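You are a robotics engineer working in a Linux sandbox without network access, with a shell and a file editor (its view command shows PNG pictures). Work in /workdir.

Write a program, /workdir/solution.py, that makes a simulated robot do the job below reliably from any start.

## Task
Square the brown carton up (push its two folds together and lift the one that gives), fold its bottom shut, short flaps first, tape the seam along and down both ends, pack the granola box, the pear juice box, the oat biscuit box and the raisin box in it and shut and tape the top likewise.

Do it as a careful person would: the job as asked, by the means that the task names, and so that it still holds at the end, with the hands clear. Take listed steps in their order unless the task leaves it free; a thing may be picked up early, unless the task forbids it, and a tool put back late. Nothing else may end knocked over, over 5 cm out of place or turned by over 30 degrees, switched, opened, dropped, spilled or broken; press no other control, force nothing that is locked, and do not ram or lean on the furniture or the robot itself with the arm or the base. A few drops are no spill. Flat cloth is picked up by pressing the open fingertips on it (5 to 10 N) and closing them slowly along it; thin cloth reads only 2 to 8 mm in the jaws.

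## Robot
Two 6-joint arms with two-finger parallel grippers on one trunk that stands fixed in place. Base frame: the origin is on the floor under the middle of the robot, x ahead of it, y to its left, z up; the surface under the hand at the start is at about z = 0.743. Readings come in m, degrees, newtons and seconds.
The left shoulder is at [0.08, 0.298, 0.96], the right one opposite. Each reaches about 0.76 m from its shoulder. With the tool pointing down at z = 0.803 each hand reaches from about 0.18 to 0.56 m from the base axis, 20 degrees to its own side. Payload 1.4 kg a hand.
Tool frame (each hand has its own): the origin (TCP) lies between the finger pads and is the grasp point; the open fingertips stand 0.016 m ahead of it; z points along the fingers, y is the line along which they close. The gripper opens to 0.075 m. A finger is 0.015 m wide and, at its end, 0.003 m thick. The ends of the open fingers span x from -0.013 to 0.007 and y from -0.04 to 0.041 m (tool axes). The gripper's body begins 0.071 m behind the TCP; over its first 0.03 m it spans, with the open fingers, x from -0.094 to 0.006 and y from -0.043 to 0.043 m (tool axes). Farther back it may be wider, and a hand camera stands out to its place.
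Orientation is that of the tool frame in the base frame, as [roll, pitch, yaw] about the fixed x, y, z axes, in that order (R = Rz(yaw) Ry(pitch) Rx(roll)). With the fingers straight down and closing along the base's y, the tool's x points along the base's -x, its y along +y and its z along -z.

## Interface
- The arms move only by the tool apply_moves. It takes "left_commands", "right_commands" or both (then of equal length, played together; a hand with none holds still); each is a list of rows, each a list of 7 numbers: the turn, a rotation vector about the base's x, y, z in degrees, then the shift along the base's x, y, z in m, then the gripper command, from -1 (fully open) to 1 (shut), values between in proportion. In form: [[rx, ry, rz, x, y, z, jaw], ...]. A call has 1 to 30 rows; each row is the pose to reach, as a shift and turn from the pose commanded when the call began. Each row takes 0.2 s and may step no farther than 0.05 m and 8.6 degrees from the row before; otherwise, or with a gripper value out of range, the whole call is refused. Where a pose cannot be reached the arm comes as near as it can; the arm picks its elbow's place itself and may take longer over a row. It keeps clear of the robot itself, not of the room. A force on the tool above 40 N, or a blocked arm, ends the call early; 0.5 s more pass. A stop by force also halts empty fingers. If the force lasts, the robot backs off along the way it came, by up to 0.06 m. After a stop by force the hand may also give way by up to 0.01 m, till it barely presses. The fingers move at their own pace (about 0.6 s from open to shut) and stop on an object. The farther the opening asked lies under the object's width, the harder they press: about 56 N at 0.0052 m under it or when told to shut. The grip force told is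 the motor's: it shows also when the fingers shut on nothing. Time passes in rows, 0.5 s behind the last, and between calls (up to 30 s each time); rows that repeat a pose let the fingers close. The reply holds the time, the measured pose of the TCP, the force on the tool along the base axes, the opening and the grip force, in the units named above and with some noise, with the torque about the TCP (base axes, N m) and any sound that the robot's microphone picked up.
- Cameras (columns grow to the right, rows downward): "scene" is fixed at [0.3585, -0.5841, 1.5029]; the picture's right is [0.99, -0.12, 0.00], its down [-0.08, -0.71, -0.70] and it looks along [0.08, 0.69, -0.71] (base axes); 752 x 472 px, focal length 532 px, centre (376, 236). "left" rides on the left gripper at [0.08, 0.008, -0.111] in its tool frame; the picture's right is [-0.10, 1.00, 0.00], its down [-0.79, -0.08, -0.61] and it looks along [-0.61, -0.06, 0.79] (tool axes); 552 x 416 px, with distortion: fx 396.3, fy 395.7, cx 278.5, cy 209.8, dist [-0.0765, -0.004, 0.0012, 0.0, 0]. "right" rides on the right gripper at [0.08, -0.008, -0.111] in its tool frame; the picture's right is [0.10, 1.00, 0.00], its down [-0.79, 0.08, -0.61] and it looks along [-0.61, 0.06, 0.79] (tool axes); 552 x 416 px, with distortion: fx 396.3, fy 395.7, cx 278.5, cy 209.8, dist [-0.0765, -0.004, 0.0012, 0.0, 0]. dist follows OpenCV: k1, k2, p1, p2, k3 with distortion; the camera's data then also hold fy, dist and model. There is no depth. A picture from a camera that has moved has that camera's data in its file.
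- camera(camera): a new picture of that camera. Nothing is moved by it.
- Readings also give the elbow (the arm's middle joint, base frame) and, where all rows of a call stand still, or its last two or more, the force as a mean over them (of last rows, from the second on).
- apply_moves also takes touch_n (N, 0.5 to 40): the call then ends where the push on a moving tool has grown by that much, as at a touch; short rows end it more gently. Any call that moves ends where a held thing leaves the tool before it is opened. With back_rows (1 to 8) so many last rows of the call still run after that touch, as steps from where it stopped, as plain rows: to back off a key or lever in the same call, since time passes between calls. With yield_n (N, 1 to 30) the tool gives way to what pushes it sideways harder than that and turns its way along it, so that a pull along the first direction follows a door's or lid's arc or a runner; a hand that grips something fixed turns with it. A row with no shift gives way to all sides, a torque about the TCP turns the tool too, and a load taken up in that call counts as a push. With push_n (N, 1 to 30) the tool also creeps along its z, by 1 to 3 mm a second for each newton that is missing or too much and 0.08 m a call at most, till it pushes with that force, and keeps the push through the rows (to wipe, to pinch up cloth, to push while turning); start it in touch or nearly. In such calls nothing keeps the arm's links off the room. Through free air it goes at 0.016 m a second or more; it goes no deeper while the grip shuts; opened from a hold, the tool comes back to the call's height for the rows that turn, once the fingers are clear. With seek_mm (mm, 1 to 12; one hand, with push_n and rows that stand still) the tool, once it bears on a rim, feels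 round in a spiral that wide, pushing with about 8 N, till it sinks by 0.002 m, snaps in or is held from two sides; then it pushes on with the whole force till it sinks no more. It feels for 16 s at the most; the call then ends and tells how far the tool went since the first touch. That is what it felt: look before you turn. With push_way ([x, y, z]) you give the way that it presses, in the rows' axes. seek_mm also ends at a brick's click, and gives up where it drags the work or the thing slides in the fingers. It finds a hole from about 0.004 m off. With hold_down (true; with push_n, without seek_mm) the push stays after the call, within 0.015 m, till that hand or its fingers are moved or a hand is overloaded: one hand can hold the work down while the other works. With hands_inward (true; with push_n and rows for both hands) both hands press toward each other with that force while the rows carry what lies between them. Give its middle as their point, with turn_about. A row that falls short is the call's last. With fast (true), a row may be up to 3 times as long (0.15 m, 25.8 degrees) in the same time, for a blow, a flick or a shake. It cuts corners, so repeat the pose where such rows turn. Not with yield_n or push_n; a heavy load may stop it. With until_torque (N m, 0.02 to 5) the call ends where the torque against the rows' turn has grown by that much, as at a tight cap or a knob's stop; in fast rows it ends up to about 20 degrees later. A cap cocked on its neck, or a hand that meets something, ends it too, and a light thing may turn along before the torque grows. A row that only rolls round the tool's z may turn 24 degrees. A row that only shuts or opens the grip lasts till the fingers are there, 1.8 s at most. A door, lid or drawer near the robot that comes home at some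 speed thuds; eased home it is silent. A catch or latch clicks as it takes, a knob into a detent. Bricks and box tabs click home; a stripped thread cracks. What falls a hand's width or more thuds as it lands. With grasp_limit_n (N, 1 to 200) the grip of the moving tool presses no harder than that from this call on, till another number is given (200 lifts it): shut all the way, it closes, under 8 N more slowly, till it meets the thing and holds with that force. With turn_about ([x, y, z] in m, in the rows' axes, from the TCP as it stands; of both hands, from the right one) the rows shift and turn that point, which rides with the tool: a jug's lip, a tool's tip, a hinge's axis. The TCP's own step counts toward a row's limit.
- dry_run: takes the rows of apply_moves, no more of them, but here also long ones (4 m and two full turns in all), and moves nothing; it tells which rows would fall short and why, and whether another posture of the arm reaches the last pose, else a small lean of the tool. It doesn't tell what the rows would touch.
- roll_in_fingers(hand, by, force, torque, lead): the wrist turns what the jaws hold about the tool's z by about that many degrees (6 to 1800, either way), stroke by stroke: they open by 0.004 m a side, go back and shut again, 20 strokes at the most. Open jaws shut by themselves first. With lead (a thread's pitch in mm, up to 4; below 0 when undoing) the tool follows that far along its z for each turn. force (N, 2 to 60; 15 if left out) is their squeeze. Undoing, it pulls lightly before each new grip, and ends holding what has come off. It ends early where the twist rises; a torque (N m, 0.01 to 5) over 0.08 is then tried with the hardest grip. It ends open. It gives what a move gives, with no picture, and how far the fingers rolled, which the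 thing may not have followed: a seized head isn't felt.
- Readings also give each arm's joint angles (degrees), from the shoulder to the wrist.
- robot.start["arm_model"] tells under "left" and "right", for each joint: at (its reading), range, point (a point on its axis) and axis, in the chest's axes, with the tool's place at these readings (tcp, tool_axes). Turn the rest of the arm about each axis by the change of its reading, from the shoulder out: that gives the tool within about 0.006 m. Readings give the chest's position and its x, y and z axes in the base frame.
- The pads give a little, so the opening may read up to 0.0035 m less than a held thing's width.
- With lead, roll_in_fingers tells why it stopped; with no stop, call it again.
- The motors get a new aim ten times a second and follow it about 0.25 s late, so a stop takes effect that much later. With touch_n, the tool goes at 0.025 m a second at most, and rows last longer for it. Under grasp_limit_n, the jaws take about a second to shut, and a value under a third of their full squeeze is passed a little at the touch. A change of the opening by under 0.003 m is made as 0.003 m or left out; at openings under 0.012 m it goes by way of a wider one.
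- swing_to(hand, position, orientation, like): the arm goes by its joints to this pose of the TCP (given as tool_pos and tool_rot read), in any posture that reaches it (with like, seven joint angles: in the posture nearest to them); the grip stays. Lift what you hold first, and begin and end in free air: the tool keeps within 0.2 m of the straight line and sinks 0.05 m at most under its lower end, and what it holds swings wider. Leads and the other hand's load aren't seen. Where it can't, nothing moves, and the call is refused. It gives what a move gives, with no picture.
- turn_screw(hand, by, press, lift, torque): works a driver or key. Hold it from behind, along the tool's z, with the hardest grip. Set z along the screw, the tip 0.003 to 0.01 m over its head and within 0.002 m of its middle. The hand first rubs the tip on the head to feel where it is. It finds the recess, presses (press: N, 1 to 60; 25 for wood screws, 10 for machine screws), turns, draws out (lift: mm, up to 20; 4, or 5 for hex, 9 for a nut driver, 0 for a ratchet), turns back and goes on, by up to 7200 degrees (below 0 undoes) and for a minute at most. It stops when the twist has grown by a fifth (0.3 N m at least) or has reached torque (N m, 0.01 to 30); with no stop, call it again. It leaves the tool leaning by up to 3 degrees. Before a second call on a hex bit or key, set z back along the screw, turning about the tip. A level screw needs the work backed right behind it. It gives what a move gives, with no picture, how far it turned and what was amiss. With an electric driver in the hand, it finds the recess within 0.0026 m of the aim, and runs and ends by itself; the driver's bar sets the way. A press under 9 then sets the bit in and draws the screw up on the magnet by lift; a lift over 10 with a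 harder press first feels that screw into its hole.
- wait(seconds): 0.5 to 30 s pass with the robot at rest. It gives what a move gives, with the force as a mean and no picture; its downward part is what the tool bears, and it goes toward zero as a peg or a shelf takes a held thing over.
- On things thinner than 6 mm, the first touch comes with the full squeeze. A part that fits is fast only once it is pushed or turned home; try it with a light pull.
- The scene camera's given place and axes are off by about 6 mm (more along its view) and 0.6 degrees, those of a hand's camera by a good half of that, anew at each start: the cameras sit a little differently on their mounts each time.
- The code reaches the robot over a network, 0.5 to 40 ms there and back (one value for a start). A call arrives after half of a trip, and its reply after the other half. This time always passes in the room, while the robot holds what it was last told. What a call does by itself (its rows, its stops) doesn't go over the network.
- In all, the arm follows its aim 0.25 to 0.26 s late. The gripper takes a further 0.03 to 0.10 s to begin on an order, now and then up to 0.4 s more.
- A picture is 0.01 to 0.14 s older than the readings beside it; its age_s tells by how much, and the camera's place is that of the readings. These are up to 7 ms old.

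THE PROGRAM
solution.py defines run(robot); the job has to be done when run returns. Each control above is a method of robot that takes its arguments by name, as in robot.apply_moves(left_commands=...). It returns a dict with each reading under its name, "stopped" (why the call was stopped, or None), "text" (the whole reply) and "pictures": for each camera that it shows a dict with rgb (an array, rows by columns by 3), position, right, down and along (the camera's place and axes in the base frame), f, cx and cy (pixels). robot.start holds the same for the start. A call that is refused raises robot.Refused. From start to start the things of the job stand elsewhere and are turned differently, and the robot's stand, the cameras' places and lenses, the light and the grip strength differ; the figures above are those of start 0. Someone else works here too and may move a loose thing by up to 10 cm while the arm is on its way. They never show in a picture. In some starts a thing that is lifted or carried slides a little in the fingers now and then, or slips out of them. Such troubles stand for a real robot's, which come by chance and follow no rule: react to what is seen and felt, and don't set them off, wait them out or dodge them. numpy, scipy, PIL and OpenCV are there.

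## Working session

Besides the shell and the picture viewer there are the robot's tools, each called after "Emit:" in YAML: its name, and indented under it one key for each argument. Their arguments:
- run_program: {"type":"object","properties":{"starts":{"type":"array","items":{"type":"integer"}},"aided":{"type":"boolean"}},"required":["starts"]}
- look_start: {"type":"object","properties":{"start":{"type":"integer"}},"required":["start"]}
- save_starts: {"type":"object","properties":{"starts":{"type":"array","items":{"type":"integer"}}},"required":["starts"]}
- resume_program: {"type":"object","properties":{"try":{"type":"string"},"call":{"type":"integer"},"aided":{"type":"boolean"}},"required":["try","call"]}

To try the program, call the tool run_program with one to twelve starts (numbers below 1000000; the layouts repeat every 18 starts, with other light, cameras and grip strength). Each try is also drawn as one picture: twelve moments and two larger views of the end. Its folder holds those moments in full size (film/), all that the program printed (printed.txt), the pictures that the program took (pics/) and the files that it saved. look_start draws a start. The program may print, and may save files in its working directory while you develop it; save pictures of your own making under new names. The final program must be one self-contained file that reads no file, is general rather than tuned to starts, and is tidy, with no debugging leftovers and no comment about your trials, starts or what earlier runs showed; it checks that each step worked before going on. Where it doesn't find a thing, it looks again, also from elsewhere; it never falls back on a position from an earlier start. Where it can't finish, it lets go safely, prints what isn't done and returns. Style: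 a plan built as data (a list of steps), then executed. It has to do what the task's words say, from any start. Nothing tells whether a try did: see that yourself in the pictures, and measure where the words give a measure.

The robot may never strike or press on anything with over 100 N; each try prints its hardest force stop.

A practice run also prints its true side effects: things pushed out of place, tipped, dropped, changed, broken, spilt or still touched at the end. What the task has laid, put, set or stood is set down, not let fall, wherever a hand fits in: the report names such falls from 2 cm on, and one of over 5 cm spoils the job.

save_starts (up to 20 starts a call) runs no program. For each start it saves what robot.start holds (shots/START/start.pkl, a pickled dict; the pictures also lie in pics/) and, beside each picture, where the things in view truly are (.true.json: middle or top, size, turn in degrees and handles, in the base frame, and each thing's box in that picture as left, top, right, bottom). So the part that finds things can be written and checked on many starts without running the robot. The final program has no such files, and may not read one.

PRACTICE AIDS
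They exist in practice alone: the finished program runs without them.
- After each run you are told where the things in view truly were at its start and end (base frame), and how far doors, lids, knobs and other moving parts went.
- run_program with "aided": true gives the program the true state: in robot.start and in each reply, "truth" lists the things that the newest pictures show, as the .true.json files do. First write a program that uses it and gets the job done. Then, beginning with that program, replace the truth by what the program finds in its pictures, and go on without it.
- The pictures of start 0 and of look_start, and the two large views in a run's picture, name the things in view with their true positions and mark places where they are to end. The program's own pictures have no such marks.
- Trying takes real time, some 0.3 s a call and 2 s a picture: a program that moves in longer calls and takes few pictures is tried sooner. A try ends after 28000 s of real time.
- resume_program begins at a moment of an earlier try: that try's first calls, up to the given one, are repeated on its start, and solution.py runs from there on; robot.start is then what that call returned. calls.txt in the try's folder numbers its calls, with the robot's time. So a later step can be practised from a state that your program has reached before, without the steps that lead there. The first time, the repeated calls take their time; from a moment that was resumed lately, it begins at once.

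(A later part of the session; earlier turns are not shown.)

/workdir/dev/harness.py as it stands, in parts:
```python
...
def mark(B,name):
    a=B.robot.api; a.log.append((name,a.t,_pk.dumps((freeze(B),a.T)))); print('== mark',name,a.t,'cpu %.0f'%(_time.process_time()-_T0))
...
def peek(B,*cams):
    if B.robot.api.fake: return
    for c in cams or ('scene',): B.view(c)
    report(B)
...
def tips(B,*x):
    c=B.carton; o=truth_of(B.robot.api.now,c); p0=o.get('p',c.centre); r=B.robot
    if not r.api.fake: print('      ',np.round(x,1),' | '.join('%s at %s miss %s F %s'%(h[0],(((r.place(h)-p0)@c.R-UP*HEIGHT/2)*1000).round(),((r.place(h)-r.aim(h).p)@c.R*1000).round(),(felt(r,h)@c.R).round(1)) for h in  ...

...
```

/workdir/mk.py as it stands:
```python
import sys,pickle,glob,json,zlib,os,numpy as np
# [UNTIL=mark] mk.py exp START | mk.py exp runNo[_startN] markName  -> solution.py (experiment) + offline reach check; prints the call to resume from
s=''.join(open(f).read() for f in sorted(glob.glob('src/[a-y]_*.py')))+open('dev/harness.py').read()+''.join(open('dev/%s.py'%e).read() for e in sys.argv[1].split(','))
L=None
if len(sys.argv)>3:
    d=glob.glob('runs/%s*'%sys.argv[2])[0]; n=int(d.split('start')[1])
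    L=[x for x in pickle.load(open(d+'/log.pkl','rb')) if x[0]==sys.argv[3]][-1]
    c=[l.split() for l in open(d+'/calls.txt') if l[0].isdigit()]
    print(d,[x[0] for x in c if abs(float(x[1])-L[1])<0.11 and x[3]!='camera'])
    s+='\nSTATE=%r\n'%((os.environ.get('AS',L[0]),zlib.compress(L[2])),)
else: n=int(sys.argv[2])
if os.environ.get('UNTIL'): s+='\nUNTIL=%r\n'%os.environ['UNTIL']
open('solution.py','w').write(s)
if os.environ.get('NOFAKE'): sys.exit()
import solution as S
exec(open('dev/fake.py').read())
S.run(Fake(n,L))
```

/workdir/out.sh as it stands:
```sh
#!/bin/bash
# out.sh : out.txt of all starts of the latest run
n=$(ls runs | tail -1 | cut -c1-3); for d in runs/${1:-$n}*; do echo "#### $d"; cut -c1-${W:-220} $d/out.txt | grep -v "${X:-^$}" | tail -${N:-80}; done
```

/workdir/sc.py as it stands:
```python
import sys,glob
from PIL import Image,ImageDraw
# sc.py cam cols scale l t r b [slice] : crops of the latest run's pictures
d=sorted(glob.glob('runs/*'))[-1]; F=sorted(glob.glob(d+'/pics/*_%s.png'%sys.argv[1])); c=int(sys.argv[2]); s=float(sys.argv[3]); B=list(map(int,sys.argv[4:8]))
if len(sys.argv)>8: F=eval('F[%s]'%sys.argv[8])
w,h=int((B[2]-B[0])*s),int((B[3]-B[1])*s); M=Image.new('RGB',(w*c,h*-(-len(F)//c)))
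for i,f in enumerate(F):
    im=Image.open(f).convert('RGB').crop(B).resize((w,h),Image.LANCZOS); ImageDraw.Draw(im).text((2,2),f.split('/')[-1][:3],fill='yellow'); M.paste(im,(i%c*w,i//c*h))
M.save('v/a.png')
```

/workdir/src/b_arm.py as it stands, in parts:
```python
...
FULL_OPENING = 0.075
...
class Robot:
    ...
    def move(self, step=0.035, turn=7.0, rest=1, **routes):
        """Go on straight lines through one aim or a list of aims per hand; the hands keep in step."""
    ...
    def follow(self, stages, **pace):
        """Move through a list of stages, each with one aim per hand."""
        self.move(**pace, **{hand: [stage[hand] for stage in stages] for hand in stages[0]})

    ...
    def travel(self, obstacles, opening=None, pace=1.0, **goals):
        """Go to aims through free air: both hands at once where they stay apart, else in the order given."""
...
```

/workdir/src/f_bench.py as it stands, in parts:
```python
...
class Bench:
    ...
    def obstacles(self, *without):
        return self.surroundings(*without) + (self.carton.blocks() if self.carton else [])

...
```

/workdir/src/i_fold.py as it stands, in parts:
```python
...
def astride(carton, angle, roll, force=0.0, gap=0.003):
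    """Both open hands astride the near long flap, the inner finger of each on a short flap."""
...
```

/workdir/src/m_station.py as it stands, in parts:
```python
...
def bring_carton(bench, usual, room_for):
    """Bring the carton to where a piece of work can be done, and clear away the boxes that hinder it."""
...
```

```bash
cd /workdir && cat src/b_arm.py
```

```text
# ---------------------------------------------------------------- the arms

SIDE = {'left': 1.0, 'right': -1.0}
OTHER = {'left': 'right', 'right': 'left'}
ARM_BASE = {hand: vec(0.06, 0.3 * side, 0.96) for hand, side in SIDE.items()}
UPPER_ARM, FOREARM, FOREARM_BEND, WRIST = 0.264, 0.2523, 13.76, 0.074
WRIST_TO_TCP = vec(0.044, 0, 0.1665)
Q_MIN, Q_MAX = vec(-148, -88, 20, -88, -88, -118), vec(173, 118, 175, 88, 88, 118)
SWEEP = vec(8, 7, 6, 4, 3, 2) / 1000               # about how far the hand goes per degree of a joint
STIFFNESS = vec(80, 80, 80, 10, 10, 10)            # N m per radian
FULL_OPENING = 0.075
TIP = vec(-0.003, 0, 0.016)                        # between the fingertips, in the tool frame
CAMERA = vec(0.08, 0, -0.111)
TRUNK = Block(vec(-0.05, 0, 0.766), np.eye(3), vec(0.42, 0.86, 0.22))


def joint_places(hand, q):
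    """Shoulder, elbow, both wrist joints and the tool's axes for joint angles q."""
    azimuth, lift, bend, flex, yaw, roll = np.moveaxis(q, -1, 0)
    pitch = lift + bend + flex
    pitches = vec(90, lift, lift + bend - FOREARM_BEND, pitch)[..., None]
    links = (sin(pitches) * direction(azimuth)[..., None, :] + cos(pitches) * UP)
    places = ARM_BASE[hand] + np.cumsum(links * [[0.02], [UPPER_ARM], [FOREARM], [WRIST]], axis=-2)
    return *np.moveaxis(places, -2, 0), Rz(azimuth) @ Ry(pitch) @ Rx(yaw) @ Rz(roll)


def forward(hand, q):
    *_, knuckle, R = joint_places(hand, q)
    return knuckle + R @ WRIST_TO_TCP, R


def inverse(hand, p, R):
    """Joint angles for a tool pose, and how many degrees they stay inside their range."""
    c = p - R @ WRIST_TO_TCP - ARM_BASE[hand]
    azimuth = heading(c)
    M = Rz(-azimuth) @ R
    yaw = -np.degrees(np.arcsin(np.clip(M[..., 1, 2], -1, 1)))
    pitch = (angle_of(M[..., 2, 2], M[..., 0, 2]) + 30) % 360 - 30
    out, up = norm(c * LEVEL) - 0.02 - WRIST * sin(pitch), c[..., 2] - WRIST * cos(pitch)
    span = np.hypot(out, up)
    bend = np.degrees(np.arccos(np.clip((span ** 2 - UPPER_ARM ** 2 - FOREARM ** 2) / (2 * UPPER_ARM * FOREARM), -1, 1)))
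    shoulder = angle_of(up, out) - angle_of(UPPER_ARM + FOREARM * cos(bend), FOREARM * sin(bend))
    elbow = bend + FOREARM_BEND
    q = vec(azimuth, shoulder, elbow, pitch - shoulder - elbow, yaw, angle_of(M[..., 1, 1], M[..., 1, 0]))
    return q, np.minimum(np.minimum(q - Q_MIN, Q_MAX - q).min(axis=-1), (UPPER_ARM + FOREARM - span) * 600)


def lean_for(hand, q, force, point):
    """How far the soft joints must be aimed past q to exert a force at a point of the tool."""
    shoulder, elbow, wrist, knuckle, R = joint_places(hand, q)
    at = knuckle + R @ (WRIST_TO_TCP + point)
    across = Rz(q[0])[:, 1]
    axes = np.array([UP, across, across, across, R @ Rz(-q[5])[:, 0], R[:, 2]])
    places = np.array([ARM_BASE[hand], shoulder, elbow, wrist, knuckle, knuckle])
    return np.degrees(np.cross(axes, at - places) @ force / STIFFNESS)


def friction(q):
    """The degrees by which each joint trails; the shoulder trails more as the arm reaches out."""
    return vec(0.35, 0.88 + 0.95 * sin(q[1]), 0.95, 0.75, 0.6, 0.5)


def hand_balls(opening):
    """Balls that cover the hand and its camera: x, y, z in the tool frame, radius, and leeway for touching."""
    half = opening / 2
    paired = np.array([(-0.003, half + 0.001, 0.009, 0.007, 0.03), (-0.010, half + 0.003, -0.012, 0.012, 0.014),
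                       (-0.020, 0.7 * half + 0.008, -0.038, 0.020, 0.007),
                       (-0.016, 0.021, -0.082, 0.024, 0), (-0.071, 0.021, -0.086, 0.024, 0)])
    single = [(-0.044, 0, -0.125, 0.036, 0), (0.082, 0, -0.122, 0.027, 0), (0.03, 0, -0.13, 0.014, 0)]
    return np.vstack([paired, paired * (1, -1, 1, 1, 1), single])


@dataclass
class Aim:
    """Where a point of the tool is to be, how the tool is turned and what force it exerts there."""
    p: np.ndarray
    R: np.ndarray
    force: np.ndarray = field(default_factory=ZERO.copy)
    point: np.ndarray = field(default_factory=TIP.copy)

    @property
    def tcp(self):
        return self.p - self.R @ self.point

    def __getitem__(self, index):
        return replace(self, p=self.p[index] if self.p.ndim > 1 else self.p,
                       R=self.R[index] if self.R.ndim > 2 else self.R)

    def shifted(self, by, force=ZERO):
        return replace(self, p=self.p + by, force=force)

    def toward(self, goal, share):
        start = self.tcp + self.R @ goal.point
        return Aim(start + (goal.p - start) * share, from_rotvec(to_rotvec(goal.R @ self.R.T) * share) @ self.R,
                   self.force + (goal.force - self.force) * share, goal.point)

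    def rows_to(self, goal, step, turn):
        shift, angle = norm(goal.p - self.tcp - self.R @ goal.point), norm(to_rotvec(goal.R @ self.R.T))
        return max(1, math.ceil(max(shift / step, angle / turn, norm(goal.force - self.force) / 4) - 1e-6))


class Arm:
    """What is known of one arm: its aim, its last command and what it carries."""

    def __init__(self, hand):
        self.hand = hand
        self.opening = FULL_OPENING
        self.twist = np.eye(3)                     # from the tool's axes as read to the real ones
        self.aim = self.q = self.command = self.drag = self.trim = None
        self.weight = self.weight_at = self.load_balls = None
        self.carry()

    def start_from(self, p, R):
        self.command, self.aim = Aim(p, R, point=ZERO), Aim(p, R @ self.twist, point=ZERO)
        self.q = inverse(self.hand, p, R)[0]
        self.drag, self.trim = np.zeros(6), np.zeros(6)

    def carry(self, weight=0.0, weight_at=ZERO, balls=()):
        self.weight, self.weight_at, self.load_balls = weight, weight_at, np.reshape(balls, (-1, 5))

    def balls(self, q, opening=None):
        """Centres, radii and leeways of the balls that cover the hand, its load and, last, the arm's links."""
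        tool = np.vstack([hand_balls(self.opening if opening is None else opening), self.load_balls])
        shoulder, elbow, wrist, knuckle, R = joint_places(self.hand, q)
        motor = knuckle - 0.068 * (R @ Rz(-q[..., 5]))[..., 0]
        links = [motor, knuckle, *(wrist + (elbow - wrist) * k for k in (0, 0.25, 0.5, 0.75, 1)),
                 *(elbow + (shoulder - elbow) * k for k in (0.3, 0.6))]
        on_tool = knuckle[..., None, :] + (tool[:, :3] @ self.twist.T + WRIST_TO_TCP) @ np.swapaxes(R, -1, -2)
        return (np.concatenate([on_tool, np.stack(links, axis=-2)], axis=-2),
                np.r_[tool[:, 3], 0.04, 0.04, 0.045, 0.04, 0.04, 0.045, 0.055, 0.045, 0.045], np.r_[tool[:, 4], np.zeros(9)])

    def joints(self, aim):
        return inverse(self.hand, aim.tcp, aim.R @ self.twist.T)

    def aim_at(self, q):
        p, R = forward(self.hand, q)
        return Aim(p, R @ self.twist, point=ZERO)

    def solve(self, aim):
        """Joint angles for an aim; at the end of the arm's reach the tool may lean a little."""
        def miss(angles):
            got = self.aim_at(angles)
            return np.r_[(got.p + got.R @ aim.point - aim.p) / 0.004, to_rotvec(got.R @ aim.R.T) / 15]

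        q, slack = self.joints(aim)
        if slack < 2:
            low, high = Q_MIN + vec(2, 2, 12, 2, 2, 2), Q_MAX - 2
            q = optimize.least_squares(miss, np.clip(q, low + 0.01, high - 0.01), bounds=(low, high), max_nfev=20).x
            if norm(miss(q)) > 1:
                raise Failed(f'the {self.hand} hand cannot reach {aim.p.round(3)}')
        return q

    def commands(self, path, joints):
        """Poses to command so that the soft, sticky joints follow a path of aims."""
        result = []
        for aim, q, ahead in zip(path, joints, joints[1:] + joints[-1:]):
            self.drag = np.clip(self.drag + 6 * (q - self.q), -friction(q), friction(q))
            self.aim, self.q = aim, q
            lean = lean_for(self.hand, q, aim.force, aim.point) + lean_for(self.hand, q, self.weight * UP, self.weight_at)
            lead = (ahead - q) * (0, 0, 0, 0.6, 0.6, 0.6)
            target = np.clip(q + self.drag + self.trim + lean + lead, Q_MIN + 1, Q_MAX - 1)
            self.command = Aim(*forward(self.hand, target), point=ZERO)
            result.append(self.command)
        return result


class Robot:
    """Moves both arms along lines, with forces, and round obstacles."""

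    def __init__(self, api):
        self.api = api
        self.reply = api.start
        self.heard = ''
        self.random = np.random.default_rng(0)
        self.arms = {hand: Arm(hand) for hand in SIDE}
        for hand, arm in self.arms.items():
            arm.start_from(*self.reading(hand))

    def reading(self, hand):
        R = Rotation.from_euler('xyz', self.reply[hand + '_tool_rot'], degrees=True).as_matrix()
        return vec(*self.reply[hand + '_tool_pos']), R

    def place(self, hand):
        """Where the aimed point of a tool has got to."""
        (p, R), arm = self.reading(hand), self.arms[hand]
        return p + R @ arm.twist @ arm.aim.point

    def aim(self, hand):
        return self.arms[hand].aim

    def opening(self, hand):
        return self.reply[hand + '_opening']

    def picture(self, camera):
        return self.api.camera(camera=camera)['pictures'][camera]

    def play(self, paths, rest=1, **options):
        """Follow one aim a row with each hand in paths; raises Failed where the robot stops short."""
        count = max(map(len, paths.values())) + rest
        paths = {hand: path + path[-1:] * (count - len(path)) for hand, path in paths.items()}
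        joints = {hand: [self.arms[hand].solve(aim) for aim in path] for hand, path in paths.items()}
        marks = {hand: [self.arms[hand].command] + self.arms[hand].commands(paths[hand], joints[hand]) for hand in paths}
        rows = {hand: [] for hand in paths}
        for i in range(count):
            parts = max(m[i].rows_to(m[i + 1], 0.048, 8.4) for m in marks.values())
            for hand, m in marks.items():
                rows[hand] += [m[i].toward(m[i + 1], (k + 1) / parts) for k in range(parts)]
        for first in range(0, max(map(len, rows.values())), 30):
            call = {}
            for hand in paths:
                origin = rows[hand][first - 1] if first else marks[hand][0]
                jaw = 1 - 2 * self.arms[hand].opening / FULL_OPENING
                call[hand + '_commands'] = [np.r_[to_rotvec(row.R @ origin.R.T), row.p - origin.p, jaw].tolist()
                                            for row in rows[hand][first:first + 30]]
            self.reply = self.api.apply_moves(**call, **options)
            self.heard += ''.join(line for line in self.reply['text'].splitlines() if 'heard' in line)
            if self.reply['stopped'] or 'out of reach' in self.reply['text']:
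                reason = self.reply['stopped'] or 'a pose was out of reach'
                self.take_bearings()
                raise Failed(f'the arms stopped short: {reason}')

    def take_bearings(self):
        """After a stop, make the measured poses the commanded ones."""
        for hand, arm in self.arms.items():
            arm.start_from(*self.reading(hand))
            try:
                self.reply = self.api.swing_to(hand=hand, position=self.reply[hand + '_tool_pos'],
                                               orientation=self.reply[hand + '_tool_rot'])
            except self.api.Refused:
                pass

    def move(self, step=0.035, turn=7.0, rest=1, **routes):
        """Go on straight lines through one aim or a list of aims per hand; the hands keep in step."""
        routes = {hand: [self.aim(hand)] + (r if isinstance(r, list) else [r]) for hand, r in routes.items()}
        legs = max(map(len, routes.values()))
        routes = {hand: r + r[-1:] * (legs - len(r)) for hand, r in routes.items()}
        paths = {hand: [] for hand in routes}
        for i in range(legs - 1):
            count = max(r[i].rows_to(r[i + 1], step, turn) for r in routes.values())
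            for hand, r in routes.items():
                paths[hand] += [r[i].toward(r[i + 1], (k + 1) / count) for k in range(count)]
        self.play(paths, rest)

    def follow(self, stages, **pace):
        """Move through a list of stages, each with one aim per hand."""
        self.move(**pace, **{hand: [stage[hand] for stage in stages] for hand in stages[0]})

    def grip(self, limit=200, **openings):
        for hand, opening in openings.items():
            self.arms[hand].opening = opening
        self.play({hand: [self.aim(hand)] for hand in openings}, rest=3, grasp_limit_n=limit)

    def wait(self, seconds):
        self.reply = self.api.wait(seconds=seconds)

    def stiffen(self, *hands, gain=0.6):
        """From now on, make up for part of what the joints miss of their aim."""
        for hand in hands:
            arm, most = self.arms[hand], vec(2, 2, 2, 6, 6, 3)
            miss = arm.q - inverse(hand, *self.reading(hand))[0]
            arm.trim = np.clip(arm.trim + gain * miss * (miss * arm.drag > 0), -most, most)
            arm.drag = np.clip(arm.drag + 4 * miss, -friction(arm.q), friction(arm.q))

    def relax(self, *hands):
        for hand in hands:
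            self.arms[hand].trim = np.zeros(6)

    def settle(self, *hands):
        """Bring tools that hang in free air right to their aims."""
        self.stiffen(*hands, gain=0.9)
        self.play({hand: [self.aim(hand)] for hand in hands})

    def apart(self, left, right):
        """The least distance between the arms, for joint angles of both."""
        (a, a_radii, _), (b, b_radii, _) = self.arms['left'].balls(left), self.arms['right'].balls(right)
        return np.min(norm(a[..., None, :] - b[..., None, :, :]) - b_radii - a_radii[:, None], axis=(-1, -2))

    def room(self, hand, q, obstacles, other=None, opening=None, touching=False):
        """An arm's least distance from the obstacles, the robot's body and the other arm at angles `other`."""
        centres, radii, leeway = self.arms[hand].balls(q, opening)
        foot = Block(ARM_BASE[hand] - 0.03 * UP, np.eye(3), vec(0.13, 0.13, 0.16))
        gaps = [block.distance(centres) - radii + leeway * (touching and block.touchable) for block in [TRUNK, *obstacles]]
        gap = np.minimum(np.min(gaps, axis=(0, -1)), (foot.distance(centres) - radii)[..., :-6].min(axis=-1))
        return gap if other is None else np.minimum(gap, self.apart(**{hand: q, OTHER[hand]: other}) - 0.01)

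    def comfort(self, hand, stages, opening=None):
        """How much room and reach candidates have to spare; a stage is (aims, obstacles[, the other arm's angles])."""
        solved = [self.arms[hand].joints(stage[0]) for stage in stages]
        spare = np.atleast_1d(0.002 * np.min(np.broadcast_arrays(*[slack for _, slack in solved]), axis=0))
        for (q, _), (_, *around) in zip(solved, stages):
            fit = spare > 0
            q = np.broadcast_to(q, (len(spare), 6))[fit]
            spare[fit] = np.minimum(spare[fit], self.room(hand, q, *around, opening=opening, touching=True))
        return spare

    def route(self, hand, goal, obstacles, other, clearance=0.025):
        """Joint angles that lead to the goal with room to spare, by way of up to two corners."""
        start = self.arms[hand].q
        at_start, at_goal = self.room(hand, np.array([start, goal]), obstacles, other) - 0.003

        def clear(a, b):
            q = np.linspace(a, b, int(norm((b - a) * SWEEP) / 0.015) + 2)
            needed = np.minimum(at_start + 0.1 * norm((q - start) * SWEEP), at_goal + 0.1 * norm((q - goal) * SWEEP))
            return np.all(self.room(hand, q, obstacles, other) >= np.minimum(needed, clearance))

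        if clear(start, goal):
            return [start, goal]
        scatter = self.random.normal(0, (0.6, 0.6, 0.7, 1, 1, 1), (1200, 6)) * np.linspace(8, 70, 1200)[:, None]
        corners = np.clip(start + (goal - start) * self.random.uniform(size=(1200, 1)) + scatter,
                          Q_MIN + (50, 30, 18, 4, 4, 4), Q_MAX - (80, 20, 14, 4, 4, 4))
        from_start, from_goal = [], [goal]
        for q in corners[self.room(hand, corners, obstacles, other) > clearance]:
            if clear(start, q):
                from_start.append(q)
                for corner in from_goal[:8]:
                    if clear(q, corner):
                        return [start, q, corner, goal]
            elif clear(q, goal):
                from_goal.append(q)
                for corner in from_start[:8]:
                    if clear(corner, q):
                        return [start, corner, q, goal]
        raise Failed(f'the {hand} arm finds no free way')

    def travel(self, obstacles, opening=None, pace=1.0, **goals):
        """Go to aims through free air: both hands at once where they stay apart, else in the order given."""
        ends, ways = {hand: arm.q for hand, arm in self.arms.items()}, {}
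        for hand, goal in goals.items():
            arm = self.arms[hand]
            final = arm.opening if opening is None else opening
            arm.opening, ends[hand] = max(arm.opening, final), arm.solve(goal)
            corners = self.route(hand, ends[hand], obstacles, ends[OTHER[hand]])
            arm.opening = final
            counts = np.ceil(np.max(np.abs(np.diff(corners, axis=0)) / (5, 6, 7, 7, 7, 8), axis=1) / pace).astype(int)
            ways[hand] = np.vstack([np.linspace(a, b, n, endpoint=False) for a, b, n in zip(corners, corners[1:], counts)]
                                   + [ends[hand]])
        self.relax(*goals)
        rows = np.arange(max(map(len, ways.values())))
        at_once = len(ways) < 2 or self.apart(**{h: q[np.minimum(rows, len(q) - 1)] for h, q in ways.items()}).min() > 0.04
        paths = {hand: [self.arms[hand].aim_at(q) for q in way[1:-1]] + [goals[hand]] for hand, way in ways.items()}
        for group in [paths] if at_once else [{hand: path} for hand, path in paths.items()]:
            self.play(group)
```

```bash
cd /workdir
cat > dev/q1.py <<'E'
def main(B,done):
    bench=B
    bring_carton(bench, (0.43, -0.06, 0), room_for_short_flaps)
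    mark(B,'atshorts')
    robot, carton = bench.robot, bench.carton
    robot.travel(bench.obstacles(), FULL_OPENING, **astride(carton, 0, 20, gap=0.045))
    robot.move(step=0.015, rest=0, **astride(carton, 0, 20, gap=0.012))
    peek(B,'scene','left','right'); tips(B)
    for angle in np.linspace(0,108,10):
        robot.follow([astride(carton, angle, 20 + max(0, angle) / 7, 4 if angle < 20 else 5)],step=0.01,rest=0)
        peek(B,'scene','left','right'); tips(B,angle)
E
NOFAKE=1 python3 mk.py q1 071_start14 pack4; sed -n 408,426p runs/071_start14/calls.txt
```

```text
runs/071_start14 ['413']
408 568.6 s camera
409 568.6 s camera
410 570.0 s apply_moves
411 573.5 s apply_moves
412 573.5 s camera
413 577.3 s apply_moves
414 577.3 s camera
415 577.4 s camera
416 577.4 s camera
417 584.5 s apply_moves
418 585.4 s apply_moves
419 587.5 s apply_moves
420 590.1 s apply_moves
421 591.4 s apply_moves
422 592.1 s apply_moves
423 599.0 s apply_moves
424 599.1 s camera
425 599.1 s camera
426 599.1 s camera
```

Emit:
resume_program:
  try: "071_start14"
  call: 413
  aided: true

```text
start 14: the program ran to its end; ended at 610 s after 54 calls; force stops 0; side effects: bp carton left top is still touched; bp carton right top is still touched; bp carton back top is still touched; picture: runs/072_start14/film.png
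truly, at the start (base frame, m): brown carton middle [0.406, -0.132, 0.732], turned -104.0 degrees; granola box middle [0.365, 0.134, 0.749], turned 25.0 degrees; brown carton inside top [0.362, -0.121, 0.819], turned -104.0 degrees; pear juice box middle [0.308, 0.313, 0.749], turned 147.0 degrees; oat biscuit box middle [0.606, 0.206, 0.746], turned 83.0 degrees; raisin box middle [0.521, 0.278, 0.743], turned 93.0 degrees; brown carton left bottom flap middle [0.327, -0.076, 0.739], turned to 0.0 degrees (shut 90.0, open 0.0); brown carton front bottom flap middle [0.315, -0.109, 0.732], turned to 0.0 degrees (shut 90.0, open 0.0); brown carton left wall middle [0.414, -0.098, 0.739], turned to 2.0 degrees (shut 90.0, open 0.0); brown carton back bottom flap middle [0.272, -0.274, 0.742], turned to 0.0 degrees (shut 90.0, open 0.0); brown carton right bottom flap middle [0.267, -0.309, 0.735], turned to -0.0 degrees (shut 90.0, open 0.0); brown carton back wall middle [0.363, -0.297, 0.742], turned to 178.0 degrees (shut 90.0, open 0.0); brown carton left top flap middle [0.502, -0.121, 0.739], turned to 0.0 degrees (shut 90.0, open 0.0); brown carton front top flap middle [0.497, -0.156, 0.732], turned to 0.0 degrees (shut 90.0, open 0.0); brown carton right wall middle [0.355, -0.331, 0.735], turned to 2.0 degrees (shut 90.0, open 0.0); brown carton back top flap middle [0.454, -0.32, 0.742], turned to 0.0 degrees (shut 90.0, open 0.0)
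truly, at the end (base frame, m): brown carton middle [0.523, -0.072, 0.783], turned -97.0 degrees; granola box middle [0.399, -0.114, 0.756], turned -97.0 degrees; brown carton back top flap middle [0.357, -0.052, 0.876], turned to 8.5 degrees (shut 90.0, open 0.0); brown carton right top flap middle [0.428, -0.14, 0.823], turned to 98.4 degrees (shut 90.0, open 0.0); brown carton left top flap middle [0.446, 0.017, 0.824], turned to 97.2 degrees (shut 90.0, open 0.0); brown carton back wall middle [0.351, -0.051, 0.783], turned to 90.0 degrees (shut 90.0, open 0.0); brown carton right wall middle [0.423, -0.182, 0.783], turned to 90.0 degrees (shut 90.0, open 0.0); brown carton left wall middle [0.451, 0.06, 0.783], turned to 90.0 degrees (shut 90.0, open 0.0); brown carton front top flap middle [0.522, -0.072, 0.877], turned to 1.0 degrees (shut 90.0, open 0.0); red tape gun middle [0.419, -0.446, 0.76], turned 54.0 degrees; leaflet middle [0.734, -0.142, 0.863], turned -84.0 degrees
truly, parts that move: brown carton left bottom flap turns from 90 (shut) to 0 (open) degrees: 0 at the start, 0 to 89.8 on the way, 89.8 at the end; brown carton front bottom flap turns from 90 (shut) to 0 (open) degrees: 0 at the start, 0 to 90.1 on the way, 90.1 at the end; brown carton left wall turns from 90 (shut) to 0 (open) degrees: 2 at the start, 2 to 90 on the way, 90 at the end; brown carton back bottom flap turns from 90 (shut) to 0 (open) degrees: 0 at the start, 0 to 90.1 on the way, 90.1 at the end; brown carton right bottom flap turns from 90 (shut) to 0 (open) degrees: -0 at the start, -0 to 89.9 on the way, 89.8 at the end; brown carton back wall turns from 90 (shut) to 0 (open) degrees: 178 at the start, 90 to 178 on the way, 90 at the end; brown carton left top flap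 turns from 90 (shut) to 0 (open) degrees: 0 at the start, 0 to 99.9 on the way, 97.2 at the end; brown carton front top flap turns from 90 (shut) to 0 (open) degrees: 0 at the start, 0 to 1 on the way, 1 at the end
```

```bash
cd /workdir && ./out.sh; python3 sc.py left 4 0.7 0 0 552 416 1:13
```

```text
#### runs/072_start14
  > choose_station (0.41 -0.08 -36) -> (0.43 -0.06 0) spare 0.051
  > plan_shift (0.41 -0.08 -36) -> (0.43 -0.06 0)
   see#3 t=594 [ 0.428 -0.06 ] yaw -5 skew -0 n1 f1 l1 r3 sup 0.58/145 | err [-1. -3.  2.] -0 wall 90.0 bb=90 fb=90 lb=90 rb=90
== mark atshorts 594.2 cpu 1
   peek#6 t=600 | err [-1. -3.  2.] -0 wall 90.0 fb=90 lb=90
       [] l at [-36. 135.  62.] miss [-2.  2. -3.] F [ 3.7 -4.2 -4.4] | r at [ -39. -139.   62.] miss [-5. -1. -2.] F [ 3.4  3.2 -3.3]
   peek#9 t=601 | err [-1. -3.  2.] -0 wall 90.0 lt=4 rt=2
       [0.] l at [-39. 119.  65.] miss [-5. -6.  1.] F [ 2.4 -5.1 -2.5] | r at [ -41. -123.   66.] miss [-7.  7.  2.] F [ 2.7  4.6 -2.5]
   peek#12 t=602 | err [-1. -3.  2.] -0 wall 90.0 lt=11 rt=9
       [12.] l at [-38. 110.  59.] miss [-4. -0. -4.] F [ 4.1 -8.1 -5.6] | r at [ -41. -113.   61.] miss [-7.  3. -1.] F [ 4.8  8.2 -6. ]
   peek#15 t=603 | err [-1. -3.  2.] -0 wall 90.0 lt=17 rt=15
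       [24.] l at [-37. 105.  49.] miss [-2.  7. -8.] F [ 3.5 -9.7 -6.1] | r at [ -38. -108.   50.] miss [-4. -5. -7.] F [ 4.9 10.9 -7.7]
   peek#18 t=604 | err [-1. -3.  2.] -0 wall 90.0 bt=2 lt=22 rt=20
       [36.] l at [-34. 104.  42.] miss [-0. 16. -8.] F [  6.8 -14.6 -11.3] | r at [ -34. -107.   42.] miss [  0. -14.  -8.] F [  7.9  15.7 -12.1]
   peek#21 t=605 | err [-9.  1.  2.] 2 wall 90.0 bt=2 lt=33 rt=42
       [48.] l at [-35. 103.  36.] miss [ 7. 21. -5.] F [  7.9 -16.4 -13.9] | r at [-38. -94.  37.] miss [  5. -12.  -4.] F [  6.4  13.6 -11.7]
   peek#24 t=606 | err [-9.  1.  2.] 2 wall 90.0 bt=4 lt=57 rt=60
       [60.] l at [-36.  92.  26.] miss [ 7. 16. -5.] F [  4.7 -11.6 -10.8] | r at [-38. -87.  27.] miss [  5. -11.  -3.] F [  4.3  10.5 -10.1]
   peek#27 t=607 | err [-9.  1.  2.] 2 wall 90.0 bt=3 lt=77 rt=79
       [72.] l at [-37.  82.  19.] miss [ 5. 10. -1.] F [ 3.4 -8.2 -9.5] | r at [-39. -77.  18.] miss [ 3. -5. -2.] F [ 1.8  5.4 -7.2]
   peek#30 t=608 | err [-9.  1.  2.] 2 wall 90.0 bt=4 lt=93 rt=93
       [84.] l at [-40.  77.   7.] miss [ 3.  5. -2.] F [ 1.8 -4.5 -8.2] | r at [-42. -75.   7.] miss [ 0. -4. -1.] F [ 2.5  4.7 -8.2]
   peek#33 t=609 | err [-9.  1.  2.] 2 wall 90.0 bt=6 lt=100 rt=100
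       [96.] l at [-38.  77.   1.] miss [4. 5. 3.] F [-1.   0.  -3.8] | r at [-41. -75.   1.] miss [ 1. -3.  3.] F [ 2.   3.  -7.7]
   peek#36 t=610 | err [-9.  1.  2.] 2 wall 90.0 bt=8 lt=97 rt=98
       [108.] l at [-35.  75.   2.] miss [ 8.  1. 14.] F [ 1.9 -1.7 -8.8] | r at [-38. -73.   1.] miss [ 5.  1. 13.] F [  3.9   3.5 -10.6]
== mark end 610.4 cpu 1
```

```bash
cd /workdir
cat src/g_shift.py src/k_tape.py
```

```text
# ---------------------------------------------------------------- moving the carton between two fingertips

ENOUGH = 0.02       # room to spare beyond which one posture is as good as another


def side_of(carton, bearing):
    """Where a fingertip meets the side of the carton that faces a bearing, and which way it pushes."""
    height = 0.0 if carton.flat else carton.centre[2] - carton.place[2] + 0.02 * abs(cos(carton.tip))
    return (carton.place + Rz(carton.yaw) @ (direction(bearing) * carton.half_extent()) + height * UP,
            -direction(carton.yaw + bearing))


def two_tip_hold(bench, path, bearing):
    """The best way for both hands to hold the carton along a path, the left one on the side facing a bearing."""
    robot, stages, least = bench.robot, [{} for _ in path], 1.0
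    swivel, dip, roll, share = combinations(range(-90, 91, 30), (25, 40, 55, 70, 85), range(-90, 91, 30), (0, 0.5, 1))
    for hand, facing in (('left', bearing), ('right', bearing + 180)):
        tests = []
        for carton, stage in zip(path, stages):
            spot, inward = side_of(carton, facing)
            azimuth = path[0].yaw + facing + 180 + swivel + share * (carton.yaw - path[0].yaw)
            other = robot.arms['left'].joints(stage['left'])[0] if stage else None
            tests.append((Aim(spot, slant(azimuth, dip, roll), inward), bench.surroundings() + carton.blocks(), other))
        ends = [(aims.shifted(0.03 * (UP - aims.force)), *rest) for aims, *rest in (tests[0], tests[-1])]
        spare = robot.comfort(hand, tests + ends, 0.0)
        # A tip that leans into its push rises as the wrist gives, and would slip over a flat carton.
        awkward = np.abs(cos(swivel) * sin(2 * dip)) / 100 if path[0].flat else np.abs(dip - 50) / 30000
        best = np.argmax(np.minimum(spare, ENOUGH) - awkward - np.abs(swivel) / 30000)
        least = min(least, spare[best])
        for stage, (aims, *_) in zip(stages, tests):
            stage[hand] = aims[best]
    return least, stages


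def miss_between(carton, goal):
    return norm((carton.place - goal.place) * LEVEL) + 0.003 * abs(carton.yaw - goal.yaw)


def plan_shift(bench, goal):
    """The path that brings the carton nearest to the goal in one hold, and the hands' aims along it."""
    start, things = bench.carton, bench.surroundings()[1:]
    spots = [replace(goal, place=goal.place + vec(x, y, 0)) for x, y in ((0, 0), (-0.06, 0), (-0.1, 0.06))]
    paths = [[start.toward(spot, shift * min(1, k * haste), turn * k ** haste) for k in np.linspace(0, 1, 5)]
             for spot in spots for shift, turn, haste in zip(*combinations((1, 0.5), (1, 0.65, 0.35, 0), (1, 2)))]
    options = []
    for path in sorted(paths, key=lambda path: miss_between(path[-1], goal)):
        gaps = [distance_to(things, carton.outline() + 0.01 * UP).min() for carton in path]
        if (min(gaps) < min(0.008, gaps[0] - 0.003) or bench.table.distance(path[-1].place - 0.1 * UP) > -0.07
                or miss_between(path[-1], goal) > 0.9 * miss_between(start, goal)):
            continue
        for bearing in (90, 0, 180) if start.flat or start.tip != -90 else (90,):
            options.append((*two_tip_hold(bench, path, bearing), path))
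            if options[-1][0] > 0.012:
                return options[-1][1:]
    if not options or max(option[0] for option in options) < 0:
        raise Failed('there is no way to slide the carton')
    return max(options, key=lambda option: option[0])[1:]


def each(stage, change):
    return {hand: change(aim) for hand, aim in stage.items()}


def land_on_table(bench, stage):
    """Bring shut fingertips down on the table; gives how far above their aims they come to rest."""
    robot = bench.robot
    robot.travel(bench.obstacles(), 0.0, **each(stage, lambda aim: aim.shifted(0.06 * UP)))
    robot.move(rest=0, **each(stage, lambda aim: aim.shifted(0.022 * UP)))
    robot.move(step=0.005, rest=2, **each(stage, lambda aim: aim.shifted(-0.006 * UP)))
    return {hand: (robot.place(hand) - aim.p) * UP for hand, aim in stage.items()}


def shift_carton(bench, goal, tolerance=0.03):
    """Slide and turn the carton on the table until it is at the goal."""
    robot = bench.robot
    for _ in range(5):
        if miss_between(bench.carton, goal) < tolerance:
            return
        stages, path = plan_shift(bench, replace(bench.carton, place=goal.place, yaw=goal.yaw))
        flat = bench.carton.flat
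        beside = each(stages[0], lambda aim: aim.shifted(-0.028 * aim.force))
        if flat:
            rise = land_on_table(bench, beside)
            stages = [{hand: aim.shifted(rise[hand], aim.force) for hand, aim in stage.items()} for stage in stages]
        else:
            robot.travel(bench.obstacles(), 0.0, **beside)
        squeeze, press = (7, 3 * UP) if flat else (3.5, ZERO)
        held = [each(stage, lambda aim: replace(aim, force=squeeze * aim.force - press)) for stage in stages]
        robot.follow([each(stages[0], lambda aim: replace(aim, force=-press)), held[0]], step=0.005)
        bench.carton = path[-1]
        robot.follow(held[1:], step=0.014, rest=2)
        robot.move(step=0.012, **each(stages[-1], lambda aim: aim.shifted(-0.03 * aim.force)))
        robot.move(rest=0, **each(stages[-1], lambda aim: aim.shifted(0.03 * (UP - aim.force))))
        bench.look()
    raise Failed('the carton does not stay where it is slid')


# ---------------------------------------------------------------- taping

GUN_LEAN = vec(10, 0, -12, 22, 34)
CARRYING = Grasp(vec(-0.08 + 0 * GUN_LEAN, HANDLE[1], 0.025), Ry(180 - GUN_LEAN))
TAPING = Grasp(vec(-0.06, HANDLE[1], 0.025), Ry(170) @ Rz(180))     # the only one with which the roller gets round
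HANGING = np.array([[0, 0, -1], [0, -1, 0], [-1, 0, 0]])            # the gun's axes over a seam that runs along y
TAPE_DOWN = 0.065                                                   # how far the roller goes down each end


def roller_at(carton, along, down, bearing, lean, force=0.0, gap=0.0):
    """The aim for the roller on the seam; it lies off the carton by `bearing` from straight up."""
    normal = carton.R @ vec(0, sin(bearing), cos(bearing))
    spot = carton.at(0, along * (LENGTH + CARD) / 2, (HEIGHT + CARD) / 2 - down) + (ROLLER_RADIUS + gap) * normal
    return Aim(spot, carton.R @ Rx(lean) @ HANGING @ TAPING.R, -force * normal, TAPING.in_tool(ROLLER))


# The roller's way as (along, down, bearing, lean, force). It eases off round the edges, where it would shoot ahead.
UP_THE_END = [(-1, TAPE_DOWN, -90, 32, 5.5), (-1, 0.035, -90, 32, 5.5), (-1, 0.007, -90, 32, 5.5), (-1, 0.003, -90, 32, 1)]
FIRST_HALF = [(-0.9, 0, 0, 30, 0.5), (-0.9, 0, 0, 30, 3), (-0.88, 0, 0, 28, 7),
              (-0.7, 0, 0, 16, 7), (-0.4, 0, 0, 0, 7), (-0.1, 0, 0, 0, 7)]
SECOND_HALF = [(0.2, 0, 0, 0, 7), (0.5, 0, 0, -10, 7), (0.75, 0, 0, -28, 7), (0.93, 0, 0, -42, 7), (0.98, 0, 0, -48, 1)]
DOWN_THE_END = [(1.04, 0.008, 90, -52, 0), (1.02, 0.018, 90, -52, 0), (1, 0.018, 90, -52, 5.5),
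                (1, 0.04, 90, -52, 5.5), (1, TAPE_DOWN, 90, -52, 5.5)]


class Roller:
    """Runs the roller along the carton: it gives way across the surface and keeps to its line along it."""

    def __init__(self, bench):
        self.bench, self.felt, self.trim = bench, ZERO, ZERO

    def reaches(self, mark):
        robot, carton = self.bench.robot, self.bench.carton
        aim, normal = roller_at(carton, *mark), carton.R @ Rx(-mark[2]) @ UP
        robot.move(step=0.007, turn=5, right=aim.shifted(self.felt + self.trim, aim.force))
        miss = robot.place('right') - aim.p - self.felt
        roller_report(self, mark, miss)
        if norm(miss) > 0.016:
            self.trim = ZERO
            return False
        if norm(aim.force) > 5:
            self.felt = self.felt + 0.6 * (miss @ normal) * normal
        self.trim = self.trim - 0.6 * miss
        self.trim = self.trim - (self.trim @ normal) * normal
        return True

    def run(self, marks):
        """Where the roller catches or slips, it is brought to the mark without pressure and pressed on again."""
        for mark in marks:
            if not (self.reaches(mark) or self.reaches(mark[:4]) and self.reaches(mark)):
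                raise Failed('the roller has left its line')


def seam_holds(bench, carton):
    """The room to spare for taping, and how the left hand holds the flaps down for each half of the seam."""
    robot, around = bench.imagined().robot, bench.surroundings(GUN)
    robot.arms['right'].carry(*load_of(GUN, TAPING))
    robot.arms['right'].opening = 0.0
    swivel, dip, roll = combinations((0, -15, 15, 30), (0, 10, -7), (0, 35))
    choices = [(Aim(carton.at(0, 0.085, HEIGHT / 2 + CARD), slant(carton.yaw - 90 + swivel, 55 + dip)), FULL_OPENING,
                UP_THE_END[::3] + FIRST_HALF[1::2]),
               (Aim(carton.at(0.07, 0.05, HEIGHT / 2 + CARD), slant(carton.yaw - 150 + swivel, 25 + dip, roll - 70)), 0.0,
                SECOND_HALF[::2] + DOWN_THE_END[::4])]
    shut, least, holds = around + carton.shut().blocks(), 1.0, []
    for aims, opening, marks in choices:
        robot.arms['left'].opening = opening
        way = [roller_at(carton, *mark) for mark in marks]
        spare = robot.comfort('left', [(aims, shut)] + [(aims, [], robot.arms['right'].joints(aim)[0]) for aim in way])
        best = np.argmax(np.minimum(spare, ENOUGH) - (np.abs(swivel) + np.abs(dip) + roll) / 10000)
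        least = min(least, spare[best], robot.comfort('right', [(aim, around) for aim in way])[0])
        holds.append(aims[best])
    return least, holds


def room_to_tape(bench, carton):
    return seam_holds(bench, carton)[0]


def move_gun(bench, goal):
    spare = np.minimum(*(ease_of(bench, 'right', gun, CARRYING) for gun in (bench.things[GUN], goal)))
    grasp = CARRYING[np.argmax(np.minimum(spare, ENOUGH) - np.abs(GUN_LEAN - 10) / 10000)]
    pick_up(bench, 'right', GUN, grasp)
    put_down(bench, 'right', grasp, goal)


def lay_gun_ready(bench):
    """Lay the gun where the right hand can take it for taping, out of the carton's way."""
    if ease_of(bench, 'right', bench.things[GUN], TAPING)[0] > 0.002:
        return
    x, y, yaw = combinations(np.arange(0.15, 0.6, 0.025), np.arange(-0.7, -0.25, 0.025), range(-10, 121, 10))
    guns, others = Thing(GUN, vec(x, y, bench.z), yaw), bench.surroundings(GUN)[1:] + [bench.carton.footprint()]
    parts = np.array([guns.place + turned(Rz(yaw), part) for part in (HANDLE - 0.02 * EX, ROLL, ROLLER)])
    spare = np.min([ease_of(bench, 'right', guns, grasp) for grasp in (TAPING, CARRYING[0])]
                   + [*(distance_to(others, parts) - 0.06), *(bench.from_edge(parts) - 0.01)], axis=0)
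    best = np.argmax(np.minimum(spare, 0.014) - 0.02 * np.hypot(x - 0.4, y + 0.52))
    if spare[best] < 0.003:
        raise Failed('there is no place for the tape gun')
    move_gun(bench, Thing(GUN, guns.place[best], yaw[best]))


def put_gun_back(bench):
    gun, home = bench.things[GUN], bench.gun_home
    if norm(gun.place - home.place) > 0.02 or abs(wrap(gun.yaw - home.yaw)) > 12:
        move_gun(bench, home)


def tape_seam(bench):
    """Run the gun up the right end, along the seam and down the left end, while the left hand holds the flaps down."""
    bring_carton(bench, TAPING_PLACE, room_to_tape)
    lay_gun_ready(bench)
    robot, carton = bench.robot, bench.carton
    both, edge = seam_holds(bench, carton)[1]
    pick_up(bench, 'right', GUN, TAPING)
    robot.travel(bench.obstacles(GUN), pace=0.8, right=roller_at(carton, *UP_THE_END[0][:4], gap=0.04))
    robot.settle('right')
    robot.travel(bench.obstacles(GUN), FULL_OPENING, left=both.shifted(0.08 * UP))
    robot.move(step=0.01, left=[both.shifted(0.025 * UP, -10 * UP), both.shifted(ZERO, -18 * UP)])
    bench.carton = carton.shut()
    peek(bench, 'left', 'scene')
    roller = Roller(bench)
    roller.run(UP_THE_END + FIRST_HALF)
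    robot.move(left=both.shifted(0.04 * UP))
    robot.travel(bench.obstacles(GUN), 0.0, left=edge.shifted(0.035 * UP))
    robot.move(step=0.01, left=[edge.shifted(0.004 * UP), edge.shifted(ZERO, -15 * UP)])
    roller.run(SECOND_HALF + DOWN_THE_END)
    robot.move(step=0.012, right=roller_at(carton, *DOWN_THE_END[-1][:4], gap=0.035))
    robot.move(left=edge.shifted(0.04 * UP))
    robot.travel(bench.obstacles(GUN), FULL_OPENING, left=bench.lookout('left', carton.centre, 45))
    put_down(bench, 'right', TAPING, bench.things[GUN])
    bench.look((0.01, 4, 0.1, 0.1))
```

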